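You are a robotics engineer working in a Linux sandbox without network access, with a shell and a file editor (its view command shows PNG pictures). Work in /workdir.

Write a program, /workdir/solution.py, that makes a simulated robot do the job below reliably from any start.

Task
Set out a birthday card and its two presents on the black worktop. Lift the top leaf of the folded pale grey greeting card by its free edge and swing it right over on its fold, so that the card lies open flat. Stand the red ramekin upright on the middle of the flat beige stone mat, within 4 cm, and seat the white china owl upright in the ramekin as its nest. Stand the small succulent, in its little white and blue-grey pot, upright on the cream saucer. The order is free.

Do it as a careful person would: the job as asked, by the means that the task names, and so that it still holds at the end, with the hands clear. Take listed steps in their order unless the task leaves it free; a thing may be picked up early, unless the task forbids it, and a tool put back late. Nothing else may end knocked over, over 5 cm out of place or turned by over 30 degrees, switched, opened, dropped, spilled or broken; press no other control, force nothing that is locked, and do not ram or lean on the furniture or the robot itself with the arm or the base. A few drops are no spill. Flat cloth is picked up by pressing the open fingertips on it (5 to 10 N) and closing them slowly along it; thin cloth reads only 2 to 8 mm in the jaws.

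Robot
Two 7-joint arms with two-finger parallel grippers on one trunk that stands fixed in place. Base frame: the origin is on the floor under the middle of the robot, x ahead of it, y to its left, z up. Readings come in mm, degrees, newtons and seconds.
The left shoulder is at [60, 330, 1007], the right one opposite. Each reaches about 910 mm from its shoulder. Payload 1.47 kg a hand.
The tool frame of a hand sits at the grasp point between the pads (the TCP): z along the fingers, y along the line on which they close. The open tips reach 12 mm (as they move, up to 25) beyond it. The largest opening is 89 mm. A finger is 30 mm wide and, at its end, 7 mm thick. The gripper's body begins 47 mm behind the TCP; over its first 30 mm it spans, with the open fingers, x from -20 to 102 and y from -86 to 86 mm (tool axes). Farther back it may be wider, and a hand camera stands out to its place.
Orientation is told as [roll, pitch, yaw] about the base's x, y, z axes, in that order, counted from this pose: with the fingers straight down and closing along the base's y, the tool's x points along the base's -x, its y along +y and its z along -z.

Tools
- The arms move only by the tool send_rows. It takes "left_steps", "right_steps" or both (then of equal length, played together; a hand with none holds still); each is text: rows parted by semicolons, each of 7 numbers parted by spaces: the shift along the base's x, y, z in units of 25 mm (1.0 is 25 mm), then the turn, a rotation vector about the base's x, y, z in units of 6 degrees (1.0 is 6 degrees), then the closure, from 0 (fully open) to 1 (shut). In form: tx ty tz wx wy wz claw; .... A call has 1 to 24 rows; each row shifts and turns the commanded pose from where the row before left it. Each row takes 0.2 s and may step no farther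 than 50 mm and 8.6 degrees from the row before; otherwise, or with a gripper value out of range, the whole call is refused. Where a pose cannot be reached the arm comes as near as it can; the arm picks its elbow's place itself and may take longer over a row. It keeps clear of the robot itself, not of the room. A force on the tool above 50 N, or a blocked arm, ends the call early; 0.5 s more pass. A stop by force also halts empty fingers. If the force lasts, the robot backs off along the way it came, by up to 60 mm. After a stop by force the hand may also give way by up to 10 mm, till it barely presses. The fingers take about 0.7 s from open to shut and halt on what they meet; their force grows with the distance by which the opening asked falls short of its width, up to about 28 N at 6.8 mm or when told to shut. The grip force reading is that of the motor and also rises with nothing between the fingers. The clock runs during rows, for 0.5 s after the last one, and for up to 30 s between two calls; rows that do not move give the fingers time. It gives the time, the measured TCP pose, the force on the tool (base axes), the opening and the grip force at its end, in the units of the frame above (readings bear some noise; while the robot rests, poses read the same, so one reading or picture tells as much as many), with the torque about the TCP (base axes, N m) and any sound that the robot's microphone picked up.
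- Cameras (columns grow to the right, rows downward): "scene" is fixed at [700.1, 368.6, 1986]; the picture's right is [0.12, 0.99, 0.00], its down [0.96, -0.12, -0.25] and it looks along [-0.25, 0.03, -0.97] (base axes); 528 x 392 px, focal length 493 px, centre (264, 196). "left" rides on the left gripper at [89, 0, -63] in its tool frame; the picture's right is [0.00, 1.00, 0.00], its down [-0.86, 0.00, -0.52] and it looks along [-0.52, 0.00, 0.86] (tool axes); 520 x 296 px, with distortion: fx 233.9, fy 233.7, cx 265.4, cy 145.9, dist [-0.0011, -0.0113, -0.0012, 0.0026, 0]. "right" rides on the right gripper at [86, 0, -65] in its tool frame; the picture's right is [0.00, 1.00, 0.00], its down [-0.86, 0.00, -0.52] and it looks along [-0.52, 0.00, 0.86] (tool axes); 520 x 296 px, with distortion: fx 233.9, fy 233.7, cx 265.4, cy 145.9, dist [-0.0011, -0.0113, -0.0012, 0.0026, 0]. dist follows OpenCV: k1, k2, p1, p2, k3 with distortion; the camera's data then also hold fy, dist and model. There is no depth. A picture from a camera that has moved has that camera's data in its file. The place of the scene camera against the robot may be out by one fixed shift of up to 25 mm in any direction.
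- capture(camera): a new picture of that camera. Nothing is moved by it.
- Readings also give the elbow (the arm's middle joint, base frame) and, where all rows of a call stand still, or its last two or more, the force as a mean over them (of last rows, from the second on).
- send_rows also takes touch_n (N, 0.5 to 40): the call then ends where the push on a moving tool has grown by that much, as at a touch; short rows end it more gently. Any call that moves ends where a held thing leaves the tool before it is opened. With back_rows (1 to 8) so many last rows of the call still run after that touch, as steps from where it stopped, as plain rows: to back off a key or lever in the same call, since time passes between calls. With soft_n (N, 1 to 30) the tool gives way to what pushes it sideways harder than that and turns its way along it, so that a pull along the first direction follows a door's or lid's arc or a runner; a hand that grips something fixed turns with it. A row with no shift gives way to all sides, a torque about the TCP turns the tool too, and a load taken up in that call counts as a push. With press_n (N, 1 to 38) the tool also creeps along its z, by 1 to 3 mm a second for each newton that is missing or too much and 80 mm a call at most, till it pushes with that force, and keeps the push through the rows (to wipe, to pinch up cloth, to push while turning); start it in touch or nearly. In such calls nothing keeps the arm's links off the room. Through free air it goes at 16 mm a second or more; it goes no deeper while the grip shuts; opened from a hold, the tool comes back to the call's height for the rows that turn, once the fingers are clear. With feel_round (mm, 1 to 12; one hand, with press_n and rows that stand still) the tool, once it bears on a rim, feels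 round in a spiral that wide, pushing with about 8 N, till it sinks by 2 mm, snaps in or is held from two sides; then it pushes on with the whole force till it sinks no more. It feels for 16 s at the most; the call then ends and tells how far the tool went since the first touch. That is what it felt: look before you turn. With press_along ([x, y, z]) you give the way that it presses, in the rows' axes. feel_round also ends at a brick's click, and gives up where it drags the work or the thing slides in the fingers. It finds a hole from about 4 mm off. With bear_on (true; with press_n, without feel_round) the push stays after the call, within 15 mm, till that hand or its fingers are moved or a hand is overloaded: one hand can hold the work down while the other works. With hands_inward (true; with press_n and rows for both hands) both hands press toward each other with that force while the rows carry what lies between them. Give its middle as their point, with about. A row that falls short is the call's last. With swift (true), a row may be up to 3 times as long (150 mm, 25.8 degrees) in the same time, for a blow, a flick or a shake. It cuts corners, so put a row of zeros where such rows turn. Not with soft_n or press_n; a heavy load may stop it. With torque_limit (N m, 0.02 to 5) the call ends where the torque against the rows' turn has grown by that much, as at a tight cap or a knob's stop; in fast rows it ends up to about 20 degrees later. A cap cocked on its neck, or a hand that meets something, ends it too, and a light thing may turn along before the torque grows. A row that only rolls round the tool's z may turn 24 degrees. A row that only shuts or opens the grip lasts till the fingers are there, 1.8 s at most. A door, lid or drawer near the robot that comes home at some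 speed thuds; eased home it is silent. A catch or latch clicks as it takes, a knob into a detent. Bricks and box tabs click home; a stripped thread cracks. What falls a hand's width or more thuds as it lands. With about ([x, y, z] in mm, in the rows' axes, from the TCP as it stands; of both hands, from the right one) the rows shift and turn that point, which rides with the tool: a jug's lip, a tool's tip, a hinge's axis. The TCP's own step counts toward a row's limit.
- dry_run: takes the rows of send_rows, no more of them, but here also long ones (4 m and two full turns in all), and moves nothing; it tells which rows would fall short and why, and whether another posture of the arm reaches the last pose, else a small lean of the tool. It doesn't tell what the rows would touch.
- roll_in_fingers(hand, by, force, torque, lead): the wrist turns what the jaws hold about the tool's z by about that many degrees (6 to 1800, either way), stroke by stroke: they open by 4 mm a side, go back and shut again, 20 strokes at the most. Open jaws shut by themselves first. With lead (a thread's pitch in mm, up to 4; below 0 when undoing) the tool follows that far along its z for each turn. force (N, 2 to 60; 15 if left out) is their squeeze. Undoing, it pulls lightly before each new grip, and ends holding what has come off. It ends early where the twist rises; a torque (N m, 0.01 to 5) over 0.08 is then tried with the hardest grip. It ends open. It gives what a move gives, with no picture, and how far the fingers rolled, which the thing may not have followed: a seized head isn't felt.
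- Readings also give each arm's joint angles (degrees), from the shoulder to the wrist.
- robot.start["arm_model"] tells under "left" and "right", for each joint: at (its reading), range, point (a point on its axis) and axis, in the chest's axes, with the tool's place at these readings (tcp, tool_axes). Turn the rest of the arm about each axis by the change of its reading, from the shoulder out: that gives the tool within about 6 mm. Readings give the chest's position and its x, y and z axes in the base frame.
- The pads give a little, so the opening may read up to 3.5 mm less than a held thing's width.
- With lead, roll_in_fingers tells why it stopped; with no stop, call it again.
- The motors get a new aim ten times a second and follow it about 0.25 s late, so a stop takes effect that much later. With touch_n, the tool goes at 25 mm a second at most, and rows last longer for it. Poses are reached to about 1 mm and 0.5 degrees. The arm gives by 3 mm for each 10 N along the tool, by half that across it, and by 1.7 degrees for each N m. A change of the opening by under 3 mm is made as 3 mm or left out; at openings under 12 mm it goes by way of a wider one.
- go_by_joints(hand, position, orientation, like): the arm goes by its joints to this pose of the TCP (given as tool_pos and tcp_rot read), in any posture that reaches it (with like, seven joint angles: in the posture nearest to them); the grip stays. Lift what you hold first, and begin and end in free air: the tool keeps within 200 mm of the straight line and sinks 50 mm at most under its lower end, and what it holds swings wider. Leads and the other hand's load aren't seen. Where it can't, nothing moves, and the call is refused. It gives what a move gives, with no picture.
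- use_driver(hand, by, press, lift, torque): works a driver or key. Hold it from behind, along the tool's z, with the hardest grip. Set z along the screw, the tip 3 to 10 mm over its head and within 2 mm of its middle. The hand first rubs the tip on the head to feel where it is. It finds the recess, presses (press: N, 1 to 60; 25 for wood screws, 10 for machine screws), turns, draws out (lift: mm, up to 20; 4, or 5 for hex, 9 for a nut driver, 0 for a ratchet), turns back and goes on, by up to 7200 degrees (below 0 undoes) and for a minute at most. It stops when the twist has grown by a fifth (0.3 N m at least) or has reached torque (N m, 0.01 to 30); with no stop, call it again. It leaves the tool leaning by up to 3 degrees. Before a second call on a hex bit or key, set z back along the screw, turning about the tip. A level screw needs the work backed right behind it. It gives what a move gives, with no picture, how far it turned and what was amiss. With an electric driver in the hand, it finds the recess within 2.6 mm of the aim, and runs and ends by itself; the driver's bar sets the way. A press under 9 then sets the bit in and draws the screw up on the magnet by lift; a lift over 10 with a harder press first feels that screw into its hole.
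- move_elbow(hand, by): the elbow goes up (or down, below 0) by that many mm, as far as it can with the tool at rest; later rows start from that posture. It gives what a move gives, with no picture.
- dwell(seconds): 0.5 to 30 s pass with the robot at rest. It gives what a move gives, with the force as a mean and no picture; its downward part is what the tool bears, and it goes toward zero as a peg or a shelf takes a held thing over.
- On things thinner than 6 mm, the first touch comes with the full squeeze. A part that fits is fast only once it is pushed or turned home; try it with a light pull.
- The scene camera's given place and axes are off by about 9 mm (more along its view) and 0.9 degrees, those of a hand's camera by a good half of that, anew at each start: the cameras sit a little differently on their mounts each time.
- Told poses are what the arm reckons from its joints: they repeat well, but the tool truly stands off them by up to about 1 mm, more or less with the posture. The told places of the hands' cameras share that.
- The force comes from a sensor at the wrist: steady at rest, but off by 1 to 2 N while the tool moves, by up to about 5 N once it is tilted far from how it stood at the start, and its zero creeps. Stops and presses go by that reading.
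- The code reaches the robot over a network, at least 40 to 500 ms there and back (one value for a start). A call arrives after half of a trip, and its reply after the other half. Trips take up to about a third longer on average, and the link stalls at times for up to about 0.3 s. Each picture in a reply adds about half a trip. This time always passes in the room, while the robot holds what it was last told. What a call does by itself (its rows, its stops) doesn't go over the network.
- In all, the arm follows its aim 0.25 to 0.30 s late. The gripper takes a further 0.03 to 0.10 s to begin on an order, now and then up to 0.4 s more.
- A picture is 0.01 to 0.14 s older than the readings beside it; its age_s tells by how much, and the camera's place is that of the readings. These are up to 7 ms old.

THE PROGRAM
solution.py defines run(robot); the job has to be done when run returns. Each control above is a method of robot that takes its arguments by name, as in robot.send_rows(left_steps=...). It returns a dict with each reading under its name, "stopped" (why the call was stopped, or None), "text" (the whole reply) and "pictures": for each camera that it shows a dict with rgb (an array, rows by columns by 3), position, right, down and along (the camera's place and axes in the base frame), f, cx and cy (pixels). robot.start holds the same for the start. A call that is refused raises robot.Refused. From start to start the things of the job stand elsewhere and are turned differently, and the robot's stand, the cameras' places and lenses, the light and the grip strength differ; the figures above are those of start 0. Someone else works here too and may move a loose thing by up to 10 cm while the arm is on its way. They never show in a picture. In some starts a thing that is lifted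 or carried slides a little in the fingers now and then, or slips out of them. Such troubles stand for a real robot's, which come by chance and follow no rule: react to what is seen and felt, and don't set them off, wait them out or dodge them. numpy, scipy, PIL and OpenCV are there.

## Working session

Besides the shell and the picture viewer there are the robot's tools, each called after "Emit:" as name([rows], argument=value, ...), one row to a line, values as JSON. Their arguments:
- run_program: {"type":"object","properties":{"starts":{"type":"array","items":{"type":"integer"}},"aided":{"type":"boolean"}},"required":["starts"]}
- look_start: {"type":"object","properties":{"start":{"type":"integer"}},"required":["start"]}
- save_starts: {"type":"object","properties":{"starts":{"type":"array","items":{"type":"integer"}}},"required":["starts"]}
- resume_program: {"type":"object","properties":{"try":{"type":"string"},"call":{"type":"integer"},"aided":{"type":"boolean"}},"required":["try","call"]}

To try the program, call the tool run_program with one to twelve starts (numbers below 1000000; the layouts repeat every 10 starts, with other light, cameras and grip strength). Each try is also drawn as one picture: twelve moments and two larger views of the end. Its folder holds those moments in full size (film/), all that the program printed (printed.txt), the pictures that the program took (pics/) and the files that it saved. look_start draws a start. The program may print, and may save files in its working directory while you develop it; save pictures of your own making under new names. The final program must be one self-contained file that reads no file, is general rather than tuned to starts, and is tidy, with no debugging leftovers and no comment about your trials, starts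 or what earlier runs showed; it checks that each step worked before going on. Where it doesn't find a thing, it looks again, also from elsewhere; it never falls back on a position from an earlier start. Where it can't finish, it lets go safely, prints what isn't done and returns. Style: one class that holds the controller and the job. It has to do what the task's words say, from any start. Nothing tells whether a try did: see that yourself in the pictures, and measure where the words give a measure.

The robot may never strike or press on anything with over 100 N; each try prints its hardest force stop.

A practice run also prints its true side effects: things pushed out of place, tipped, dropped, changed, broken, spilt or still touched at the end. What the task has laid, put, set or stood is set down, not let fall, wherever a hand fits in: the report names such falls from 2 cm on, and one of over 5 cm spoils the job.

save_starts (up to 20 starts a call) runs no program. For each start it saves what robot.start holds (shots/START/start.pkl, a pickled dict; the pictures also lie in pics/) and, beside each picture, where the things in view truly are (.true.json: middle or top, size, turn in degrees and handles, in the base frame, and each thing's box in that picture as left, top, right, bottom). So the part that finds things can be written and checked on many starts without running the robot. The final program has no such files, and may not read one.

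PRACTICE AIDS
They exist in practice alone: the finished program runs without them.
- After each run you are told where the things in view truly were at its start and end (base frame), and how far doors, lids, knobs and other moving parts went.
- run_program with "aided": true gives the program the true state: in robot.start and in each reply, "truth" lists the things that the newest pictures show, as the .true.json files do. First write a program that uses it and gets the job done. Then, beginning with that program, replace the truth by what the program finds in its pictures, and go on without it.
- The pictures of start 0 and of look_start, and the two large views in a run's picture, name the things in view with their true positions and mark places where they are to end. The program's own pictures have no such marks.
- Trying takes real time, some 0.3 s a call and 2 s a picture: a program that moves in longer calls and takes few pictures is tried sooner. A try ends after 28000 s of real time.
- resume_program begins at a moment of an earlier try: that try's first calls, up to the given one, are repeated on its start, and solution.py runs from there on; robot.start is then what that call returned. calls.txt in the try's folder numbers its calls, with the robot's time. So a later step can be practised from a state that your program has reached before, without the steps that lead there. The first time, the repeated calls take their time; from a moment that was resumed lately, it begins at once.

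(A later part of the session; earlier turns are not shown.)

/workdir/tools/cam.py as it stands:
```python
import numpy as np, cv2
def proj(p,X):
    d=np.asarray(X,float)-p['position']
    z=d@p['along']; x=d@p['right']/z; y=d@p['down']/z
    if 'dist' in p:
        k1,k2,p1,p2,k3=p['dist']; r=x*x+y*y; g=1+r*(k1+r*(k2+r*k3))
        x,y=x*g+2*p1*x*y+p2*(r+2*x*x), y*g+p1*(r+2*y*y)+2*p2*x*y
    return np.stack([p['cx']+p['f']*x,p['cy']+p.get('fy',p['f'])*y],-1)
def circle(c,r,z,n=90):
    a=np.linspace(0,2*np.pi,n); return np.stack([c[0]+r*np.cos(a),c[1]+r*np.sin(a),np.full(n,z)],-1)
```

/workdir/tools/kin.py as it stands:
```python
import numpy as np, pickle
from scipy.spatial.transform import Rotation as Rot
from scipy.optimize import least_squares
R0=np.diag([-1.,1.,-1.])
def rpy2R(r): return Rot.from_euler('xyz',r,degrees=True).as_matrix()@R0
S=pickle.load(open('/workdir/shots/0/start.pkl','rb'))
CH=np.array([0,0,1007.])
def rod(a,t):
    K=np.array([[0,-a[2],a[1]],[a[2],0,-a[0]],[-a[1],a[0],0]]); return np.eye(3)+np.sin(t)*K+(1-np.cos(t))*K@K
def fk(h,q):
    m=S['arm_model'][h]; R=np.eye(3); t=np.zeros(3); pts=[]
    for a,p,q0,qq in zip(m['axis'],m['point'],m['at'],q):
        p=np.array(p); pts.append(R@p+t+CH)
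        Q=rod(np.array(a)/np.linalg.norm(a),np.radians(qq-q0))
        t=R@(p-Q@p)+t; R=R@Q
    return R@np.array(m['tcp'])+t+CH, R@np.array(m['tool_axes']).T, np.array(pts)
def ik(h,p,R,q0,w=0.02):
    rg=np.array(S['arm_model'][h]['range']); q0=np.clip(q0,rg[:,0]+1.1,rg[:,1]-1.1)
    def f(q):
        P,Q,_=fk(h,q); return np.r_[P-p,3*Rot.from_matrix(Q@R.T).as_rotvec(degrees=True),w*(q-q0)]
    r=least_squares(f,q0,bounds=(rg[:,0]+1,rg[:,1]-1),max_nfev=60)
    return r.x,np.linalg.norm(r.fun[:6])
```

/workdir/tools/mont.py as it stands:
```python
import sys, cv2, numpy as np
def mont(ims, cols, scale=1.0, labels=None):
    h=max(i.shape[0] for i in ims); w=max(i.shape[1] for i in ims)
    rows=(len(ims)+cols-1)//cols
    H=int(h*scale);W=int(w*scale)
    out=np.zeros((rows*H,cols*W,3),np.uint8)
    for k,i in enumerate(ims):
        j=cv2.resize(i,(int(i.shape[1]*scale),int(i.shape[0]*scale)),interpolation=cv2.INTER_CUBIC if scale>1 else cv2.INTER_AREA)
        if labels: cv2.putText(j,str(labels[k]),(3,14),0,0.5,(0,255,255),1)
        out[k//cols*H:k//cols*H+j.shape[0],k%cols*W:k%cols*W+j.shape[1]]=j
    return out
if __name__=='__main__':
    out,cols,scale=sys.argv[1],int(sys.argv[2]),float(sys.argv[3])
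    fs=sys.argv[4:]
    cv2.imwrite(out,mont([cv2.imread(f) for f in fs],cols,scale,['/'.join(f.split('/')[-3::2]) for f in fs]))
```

Emit:
run_program(starts=[13], aided=true)

```text
start 13: the program ran to its end; ended at 71 s after 66 calls; force stops 0; side effects: none; picture: runs/006_start13/film.png
truly, at the start (base frame, mm): greeting card back leaf middle [350.0, 145.0, 951.0], turned to 31.9 degrees (shut 0.0, open 180.0); ramekin middle [326.0, 316.0, 933.0], turned 58.0 degrees; stone plant mat middle [464.0, 651.0, 914.0], turned 103.0 degrees; white china owl middle [631.0, 456.0, 958.0], turned -5.0 degrees; ramekin top [326.0, 316.0, 918.0], turned 58.0 degrees; small succulent middle [522.0, 316.0, 956.0], turned -113.0 degrees; saucer top [627.0, -34.0, 916.0], turned -95.0 degrees; rear left hob knob middle [310.0, -325.0, 862.0], turned to 0.0 degrees (shut 0.0, open -270.0); rear right hob knob middle [310.0, -395.0, 862.0], turned to 0.0 degrees (shut 0.0, open -270.0); front left hob knob middle [310.0, -255.0, 862.0], turned to 0.0 degrees (shut 0.0, open -270.0); front right hob knob middle [310.0, -465.0, 862.0], turned to 0.0 degrees (shut 0.0, open -270.0); scone middle [638.0, -368.0, 985.0]; greeting card middle [350.0, 157.0, 910.0], turned 0.0 degrees; top left oven knob middle [310.0, -555.0, 862.0], turned to 0.0 degrees (shut 0.0, open 270.0); scone middle [679.0, -396.0, 1024.0]; two-tone candle jar middle [727.0, 511.0, 965.0], turned -90.0 degrees
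truly, at the end (base frame, mm): greeting card back leaf middle [350.0, 145.0, 951.0], turned to 31.9 degrees (shut 0.0, open 180.0); ramekin middle [465.0, 648.0, 941.0], turned 85.0 degrees; stone plant mat middle [464.0, 651.0, 914.0], turned 103.0 degrees; white china owl middle [465.0, 647.0, 974.0], turned 15.0 degrees; ramekin top [465.0, 648.0, 926.0], turned 85.0 degrees; small succulent middle [628.0, -35.0, 963.0], turned -142.0 degrees; greeting card middle [350.0, 157.0, 910.0], turned 0.0 degrees; saucer middle [627.0, -34.0, 920.0], turned -95.0 degrees; front left hob knob middle [310.0, -255.0, 862.0], turned to 0.0 degrees (shut 0.0, open -270.0); grey butter dish cover middle [715.0, -258.0, 1010.0], turned -88.0 degrees; grey butter dish middle [715.0, -258.0, 974.0], turned -88.0 degrees; thin serving board middle [716.0, -368.0, 959.0], turned -89.0 degrees
truly, parts that move: greeting card back leaf turns from 0 (shut) to 180 (open) degrees: 31.9 at the start, 31.9 to 31.9 on the way, 31.9 at the end; rear left hob knob turns from 0 (shut) to -270 (open) degrees: 0 at the start, 0 to 0 on the way, 0 at the end; rear right hob knob turns from 0 (shut) to -270 (open) degrees: 0 at the start, 0 to 0 on the way, 0 at the end; front left hob knob turns from 0 (shut) to -270 (open) degrees: 0 at the start, 0 to 0 on the way, 0 at the end; front right hob knob turns from 0 (shut) to -270 (open) degrees: 0 at the start, 0 to 0 on the way, 0 at the end; top left oven knob turns from 0 (shut) to 270 (open) degrees: 0 at the start, 0 to 0 on the way, 0 at the end; left unit top drawer slides from 0 (shut) to 420 (open) mm: 0 at the start, 0 to 0 on the way, 0 at the end
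[-76.6, -3.9, 77.1, 118.7, 4.3, 62.3, 153.3] stop None
     small succulent [522.0, 316.0, 956.0] -113.0 0 [910.0, 1003.0]
grip t 46.5 [522.3, 316.2, 962.4] [0.0, 0.0, -25.1] F [-0.3, -0.6, 0.0] T [0.07, -0.01, -0.01] w 78.0 gf 19.8 J [-76.5, -4.4, 76.7, 118.8, 4.8, 62.2, 152.9] stop None
     small succulent [522.0, 316.0, 957.0] -113.0 0 [910.0, 1003.0]
lift t 48.2 [522.1, 316.7, 997.1] [0.0, 0.0, -25.1] F [-0.3, -0.2, -3.3] T [0.03, -0.03, 0.0] w 78.0 gf 19.7 J [-74.1, -8.6, 72.3, 114.5, 8.9, 68.4, 149.6] stop None
     small succulent [522.0, 317.0, 992.0] -113.0 0 [946.0, 1039.0]
carry t 51.9 [627.8, -33.9, 997.5] [-0.1, 0.0, -54.7] F [0.1, 0.0, -3.1] T [0.0, 0.0, 0.01] w 78.0 gf 19.9 J [19.1, 55.4, 43.1, 35.3, -34.4, 96.6, 167.8] stop None
     small succulent [627.0, -34.0, 991.0] -142.0 0 [945.0, 1038.0]
STOP stopped in row 17 (left hand): the force on the tool changed by as much as was asked; the commanded pose now lies on the row's line, as far along as the tool got
set t 56.0 [628.0, -34.9, 968.6] [-0.1, -0.1, -54.7] F [0.1, -0.5, -2.0] T [0.13, -0.03, 0.01] w 78.0 gf 19.7 J [14.9, 53.4, 43.6, 45.9, -33.5, 89.8, 169.8] stop stopped in row 17 (left hand): the force on the tool changed by as much as was asked; the commanded pose now lies on the row's line, as far along as the tool got
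     small succulent [628.0, -35.0, 963.0] -142.0 0 [916.0, 1009.0]
open t 57.2 [628.0, -35.0, 968.8] [-0.1, -0.1, -54.7] F [-0.1, -0.4, 0.2] T [0.06, -0.01, 0.0] w 88.9 gf 0.0 J [14.9, 53.4, 43.6, 45.8, -33.5, 89.9, 169.8] stop None
     small succulent [628.0, -35.0, 963.0] -142.0 0 [916.0, 1009.0]
up t 58.9 [626.8, -33.7, 1011.6] [-0.1, 0.0, -54.7] F [-0.3, -0.1, -0.7] T [0.02, -0.04, 0.0] w 88.9 gf 0.1 J [24.4, 58.7, 39.4, 23.9, -33.6, 101.9, 164.9] stop None
     small succulent [628.0, -35.0, 963.0] -142.0 0 [916.0, 1009.0]
g t 65.6 [399.4, 200.1, 1150.0] [0.0, -0.1, -90.1] F [0.1, -0.6, 0.1] T [0.08, 0.03, 0.01] w 88.9 gf 0.1 J [-28.8, -26.5, 35.5, 106.2, 15.2, 95.7, 95.2] stop None
g t 66.9 [399.4, 200.1, 1150.1] [0.0, -0.1, -90.1] F [0.1, -0.7, 0.2] T [0.1, 0.02, 0.0] w 44.5 gf 0.1 J [-28.8, -26.5, 35.5, 106.2, 15.2, 95.7, 95.2] stop None
g t 68.2 [399.4, 200.1, 1150.1] [0.0, -0.1, -90.1] F [0.2, -0.5, 0.2] T [0.08, 0.03, 0.0] w 0.0 gf 16.2 J [-28.8, -26.5, 35.5, 106.2, 15.2, 95.7, 95.2] stop None
g t 71.3 [400.6, 200.7, 1150.3] [0.1, 0.2, -179.8] F [0.1, -0.2, -0.2] T [0.03, 0.02, 0.01] w 0.0 gf 15.8 J [-11.4, -22.4, 24.0, 106.5, 8.9, 93.8, 11.8] stop None
```

```bash
cd /workdir; cut -c1-330 runs/006_start13/printed.txt | head -44; python3 tools/mont.py view/a.png 4 0.75 $(ls runs/006_start13/pics/*.png | tail -n +4 | head -32)
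```

```text
{'stopped': None, 'text': 'left hand would fall short: row 1, 2 (row 1: joint 7 at its end (1 is at the shoulder); short by 230.0 mm and 0.0 degrees; no clear posture reaches the last pose from here)', 'left hand would fall short': 'row 1, 2 (row 1: joint 7 at its end (1 is at the shoulder); short by 230.0 mm and 0.0 degrees; no
{'stopped': None, 'text': 'every row is in reach', 'every row is in reach': '', 'truth': [{'name': 'greeting card back leaf', 'centre': [350.0, 145.0, 951.0], 'moves': 'turns', 'axis': [1.0, 0.0, 0.0], 'pivot': [350.0, 83.0, 911.0], 'now': 31.9, 'shut_open': [0.0, 180.0]}, {'name': 'ramekin', 'centre': [326.0, 316.0, 933.0], 'si
hover t 2.9 [311.1, 276.8, 1049.7] [0.1, -0.2, -19.8] F [-0.3, -0.4, -0.1] T [0.07, -0.05, 0.0] w 40.3 gf 0.0 J [-45.0, -59.0, 33.4, 138.0, 28.4, 95.3, 136.9] stop None
     ramekin [326.0, 316.0, 933.0] 58.0 0 [910.0, 956.0]
down t 5.6 [312.2, 276.5, 950.1] [0.0, 0.1, -20.3] F [-0.1, -0.7, 0.2] T [0.1, -0.01, 0.0] w 40.3 gf 0.2 J [-42.6, -61.5, 42.5, 153.1, 36.8, 82.5, 135.1] stop None
     ramekin [326.0, 316.0, 933.0] 58.0 0 [910.0, 956.0]
grip t 6.9 [312.2, 276.9, 951.4] [0.6, 0.1, -20.0] F [-1.4, 0.4, 3.2] T [0.35, -0.09, 0.12] w 8.1 gf 20.0 J [-42.6, -62.0, 42.6, 153.0, 36.5, 82.5, 135.5] stop None
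     ramekin [326.0, 314.0, 934.0] 57.0 1 [910.0, 958.0]
lift t 8.4 [312.0, 276.8, 980.1] [-0.1, 0.1, -20.2] F [-0.3, -0.5, -2.1] T [0.01, -0.02, -0.01] w 8.1 gf 20.1 J [-43.3, -61.2, 39.2, 148.9, 33.7, 86.6, 135.5] stop None
     ramekin [326.0, 313.0, 961.0] 56.0 3 [936.0, 987.0]
carry t 12.1 [471.8, 610.2, 980.2] [0.0, -0.3, 10.0] F [0.2, -0.2, -1.9] T [-0.05, 0.01, -0.01] w 8.1 gf 19.8 J [-83.2, 7.4, 51.4, 109.1, -6.2, 66.1, 160.4] stop None
     ramekin [466.0, 648.0, 961.0] 86.0 3 [935.0, 987.0]
STOP stopped in row 8 (left hand): the force on the tool changed by as much as was asked; the commanded pose now lies on the row's line, as far along as the tool got
set t 14.3 [471.5, 609.3, 969.3] [0.1, 0.3, 10.0] F [-0.2, -0.3, -1.9] T [-0.02, -0.02, 0.01] w 7.5 gf 20.1 J [-86.7, 9.2, 55.6, 110.0, -8.5, 65.3, 162.1] stop stopped in row 8 (left hand): the force on the tool changed by as much as was asked; the commanded pose now lies on the row's line, as far along as the tool got
     ramekin [465.0, 648.0, 943.0] 84.0 3 [917.0, 970.0]
open t 15.6 [471.6, 609.3, 969.4] [0.1, 0.2, 10.0] F [-0.1, -0.3, -0.2] T [0.04, -0.01, 0.0] w 35.1 gf 0.1 J [-86.7, 9.2, 55.6, 110.0, -8.5, 65.3, 162.1] stop None
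     ramekin [465.0, 648.0, 941.0] 85.0 0 [918.0, 964.0]
up t 17.7 [471.5, 609.9, 1069.0] [0.1, 0.2, 10.0] F [-0.3, -0.5, -0.3] T [0.08, -0.04, 0.0] w 35.1 gf 0.1 J [-84.9, 6.2, 53.9, 95.6, -5.2, 80.9, 159.6] stop None
     ramekin [465.0, 648.0, 941.0] 85.0 0 [918.0, 964.0]
hover t 19.6 [608.4, 459.8, 1065.7] [0.1, -14.9, -9.9] F [0.4, -0.2, 0.1] T [0.04, 0.07, 0.01] w 88.4 gf 0.1 J [-74.4, 11.7, 64.7, 98.3, -6.0, 62.8, 160.8] stop None
     white china owl [631.0, 456.0, 958.0] -5.0 0 [910.0, 1006.0]
down t 22.3 [631.5, 455.5, 977.0] [0.2, -15.3, -10.0] F [-0.3, -0.3, 0.0] T [0.04, -0.05, 0.01] w 88.4 gf 0.1 J [-66.7, 20.9, 59.2, 104.8, -16.2, 50.4, 167.3] stop None
     white china owl [631.0, 456.0, 958.0] -5.0 0 [910.0, 1006.0]
grip t 24.2 [631.3, 455.7, 977.1] [-0.1, -15.4, -10.1] F [-0.2, -0.8, 0.0] T [0.07, -0.03, 0.02] w 55.6 gf 19.6 J [-66.9, 20.9, 59.3, 104.9, -15.8, 50.4, 166.8] stop None
     white china owl [631.0, 455.0, 958.0] -5.0 0 [910.0, 1006.0]
lift t 25.7 [630.6, 455.0, 1007.8] [-0.1, -15.4, -10.1] F [-0.5, -0.4, -1.2] T [0.05, -0.06, 0.02] w 55.9 gf 19.8 J [-67.4, 18.8, 60.1, 101.6, -13.1, 54.7, 165.4] stop None
     white china owl [630.0, 455.0, 988.0] -5.0 0 [940.0, 1036.0]
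carry t 28.0 [530.5, 573.3, 1006.9] [0.2, -15.0, 9.9] F [-0.1, -0.3, -1.6] T [0.06, -0.01, 0.01] w 55.6 gf 19.6 J [-83.8, -0.2, 54.8, 114.9, 6.3, 51.1, 157.5] stop None
     white china owl [530.0, 573.0, 988.0] 15.0 0 [939.0, 1036.0]
over t 31.5 [465.3, 647.6, 1046.6] [0.2, -15.0, 9.8] F [0.0, -0.6, -1.4] T [0.09, 0.0, 0.03] w 55.6 gf 19.7 J [-87.1, -4.6, 44.5, 111.4, 12.9, 59.6, 142.2] stop None
     white china owl [465.0, 648.0, 1028.0] 15.0 0 [979.0, 1076.0]
in t 33.8 [465.6, 647.3, 1006.3] [0.2, -15.0, 9.8] F [-0.2, -0.3, -1.6] T [0.05, -0.04, 0.02] w 55.9 gf 19.6 J [-86.0, -3.0, 44.5, 116.8, 12.2, 52.9, 142.2] stop None
     white china owl [465.0, 647.0, 987.0] 15.0 0 [939.0, 1036.0]
STOP stopped in row 9 (left hand): the force on the tool changed by as much as was asked; the commanded pose now lies on the row's line, as far along as the tool got
set t 36.2 [465.4, 647.6, 993.1] [0.2, -15.1, 9.8] F [0.4, -0.2, 0.1] T [0.08, 0.01, 0.03] w 55.6 gf 20.0 J [-85.6, -2.2, 44.4, 118.4, 11.8, 50.6, 142.3] stop stopped in row 9 (left hand): the force on the tool changed by as much as was asked; the commanded pose now lies on the row's line, as far along as the tool got
     white china owl [465.0, 647.0, 974.0] 15.0 0 [926.0, 1022.0]
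open t 37.5 [465.4, 647.5, 993.1] [0.2, -15.1, 9.8] F [0.3, -0.5, 0.3] T [0.08, 0.06, 0.03] w 88.9 gf 0.0 J [-85.6, -2.2, 44.4, 118.4, 11.8, 50.6, 142.3] stop None
     white china owl [465.0, 647.0, 974.0] 15.0 0 [926.0, 1022.0]
up t 39.4 [442.4, 643.4, 1080.2] [-0.1, -14.8, 10.0] F [0.2, -0.2, -0.7] T [0.04, 0.0, 0.01] w 88.9 gf 0.1 J [-85.4, -9.4, 39.3, 109.8, 16.0, 66.2, 139.1] stop None
     white china owl [465.0, 647.0, 974.0] 15.0 0 [926.0, 1022.0]
hover t 41.9 [521.3, 315.4, 1060.5] [0.2, -0.1, -25.1] F [-0.1, -0.7, -0.6] T [0.11, -0.02, 0.0] w 88.9 gf 0.1 J [-72.6, -11.2, 68.3, 105.5, 10.5, 78.7, 148.2] stop None
     small succulent [522.0, 316.0, 956.0] -113.0 0 [910.0, 1003.0]
down t 44.7 [522.7, 315.7, 962.4] [-0.1, 0.0, -25.1] F [-0.3, -0.2, -0.3] T [0.03, -0.05, 0.0] w 88.9 gf 0.0 J [-76.6, -3.9, 77.1, 118.7, 4.3, 62.3, 153.3] stop None
     small succulent [522.0, 316.0, 956.0] -113.0 0 [910.0, 1003.0]
```

View /workdir/view/a.png

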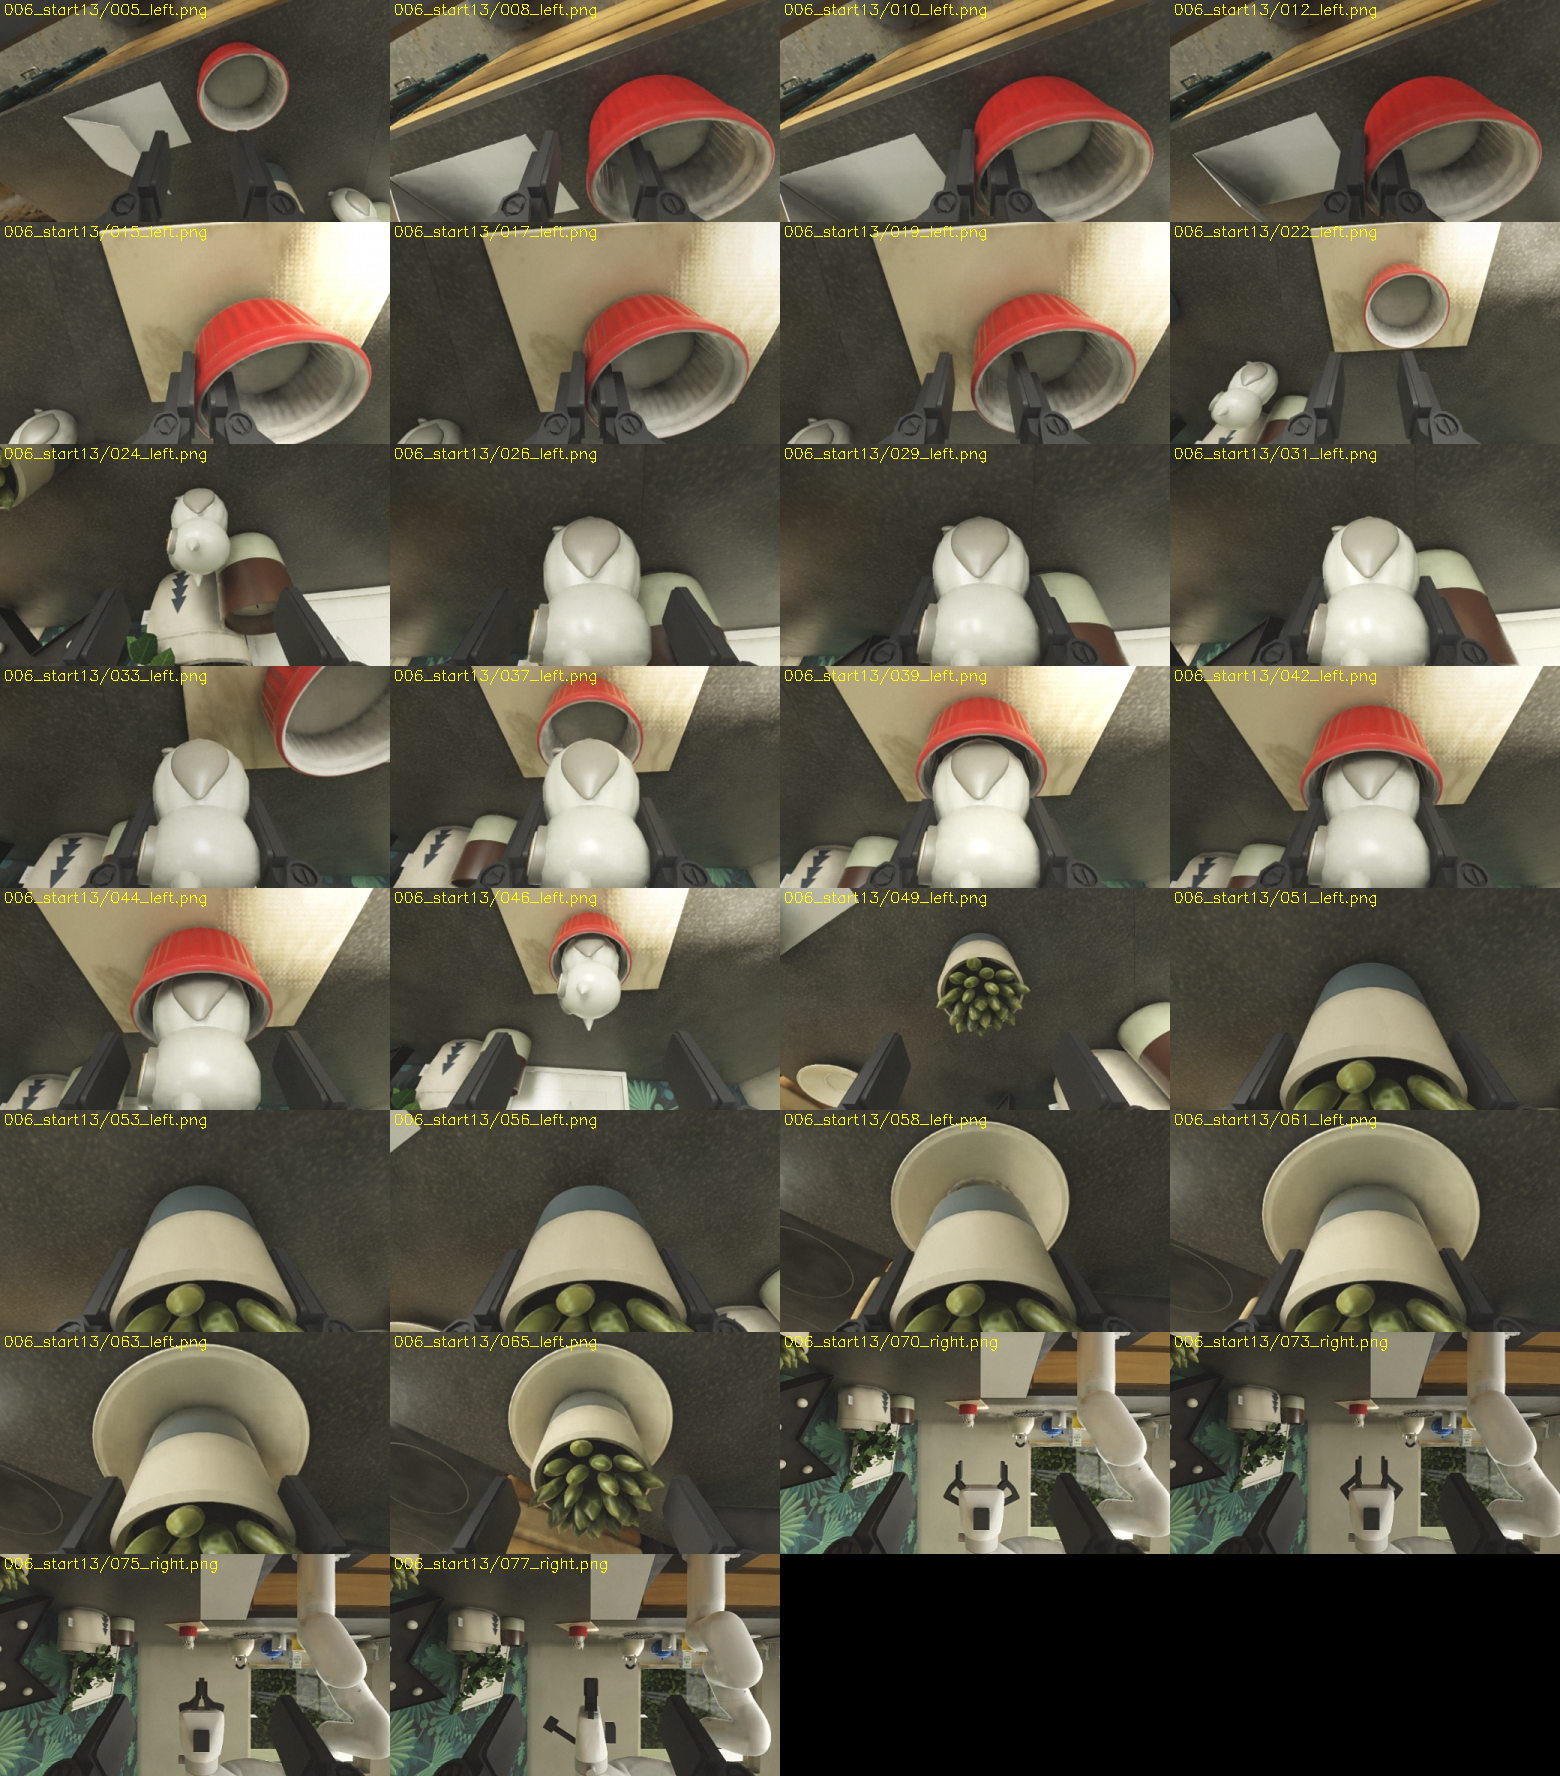

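```bash
cd /workdir; cat > tools/ov2.py <<'E'
import sys; sys.path.insert(0,'tools')
from cam import *; from mont import mont
from kin import rpy2R
import pickle
L=[e for e in pickle.load(open('runs/006_start13/log.pkl','rb')) if e['tag']=='gripper']
ims=[]
for k,e in enumerate(L):
    p=e['pic']; P=np.array(e['state']['left_tool_pos']); R=rpy2R(e['state']['left_tcp_rot'])
    a=np.arange(-130,130,1/3); z=np.arange(-260,50,1/3)
    A,Z=np.meshgrid(a,z)
    X=P+A[...,None]*R[:,1 if k<3 else 0]+Z[...,None]*R[:,2]
    u=proj(p,X).astype(np.float32)
    im=cv2.remap(p['rgb'][...,::-1].copy(),u[...,0],u[...,1],cv2.INTER_CUBIC)
    for v in range(-120,121,20): cv2.line(im,(int((v+130)*3),0),(int((v+130)*3),im.shape[0]),(0,255,0) if v else (0,0,255),1)
    for v in range(-260,50,20): cv2.line(im,(0,int((v+260)*3)),(im.shape[1],int((v+260)*3)),(0,255,0) if v else (0,0,255),1)
    ims.append(im)
cv2.imwrite('view/a.png',mont(ims,2,0.8))
E
python3 tools/ov2.py
```

```text
(no output)
```

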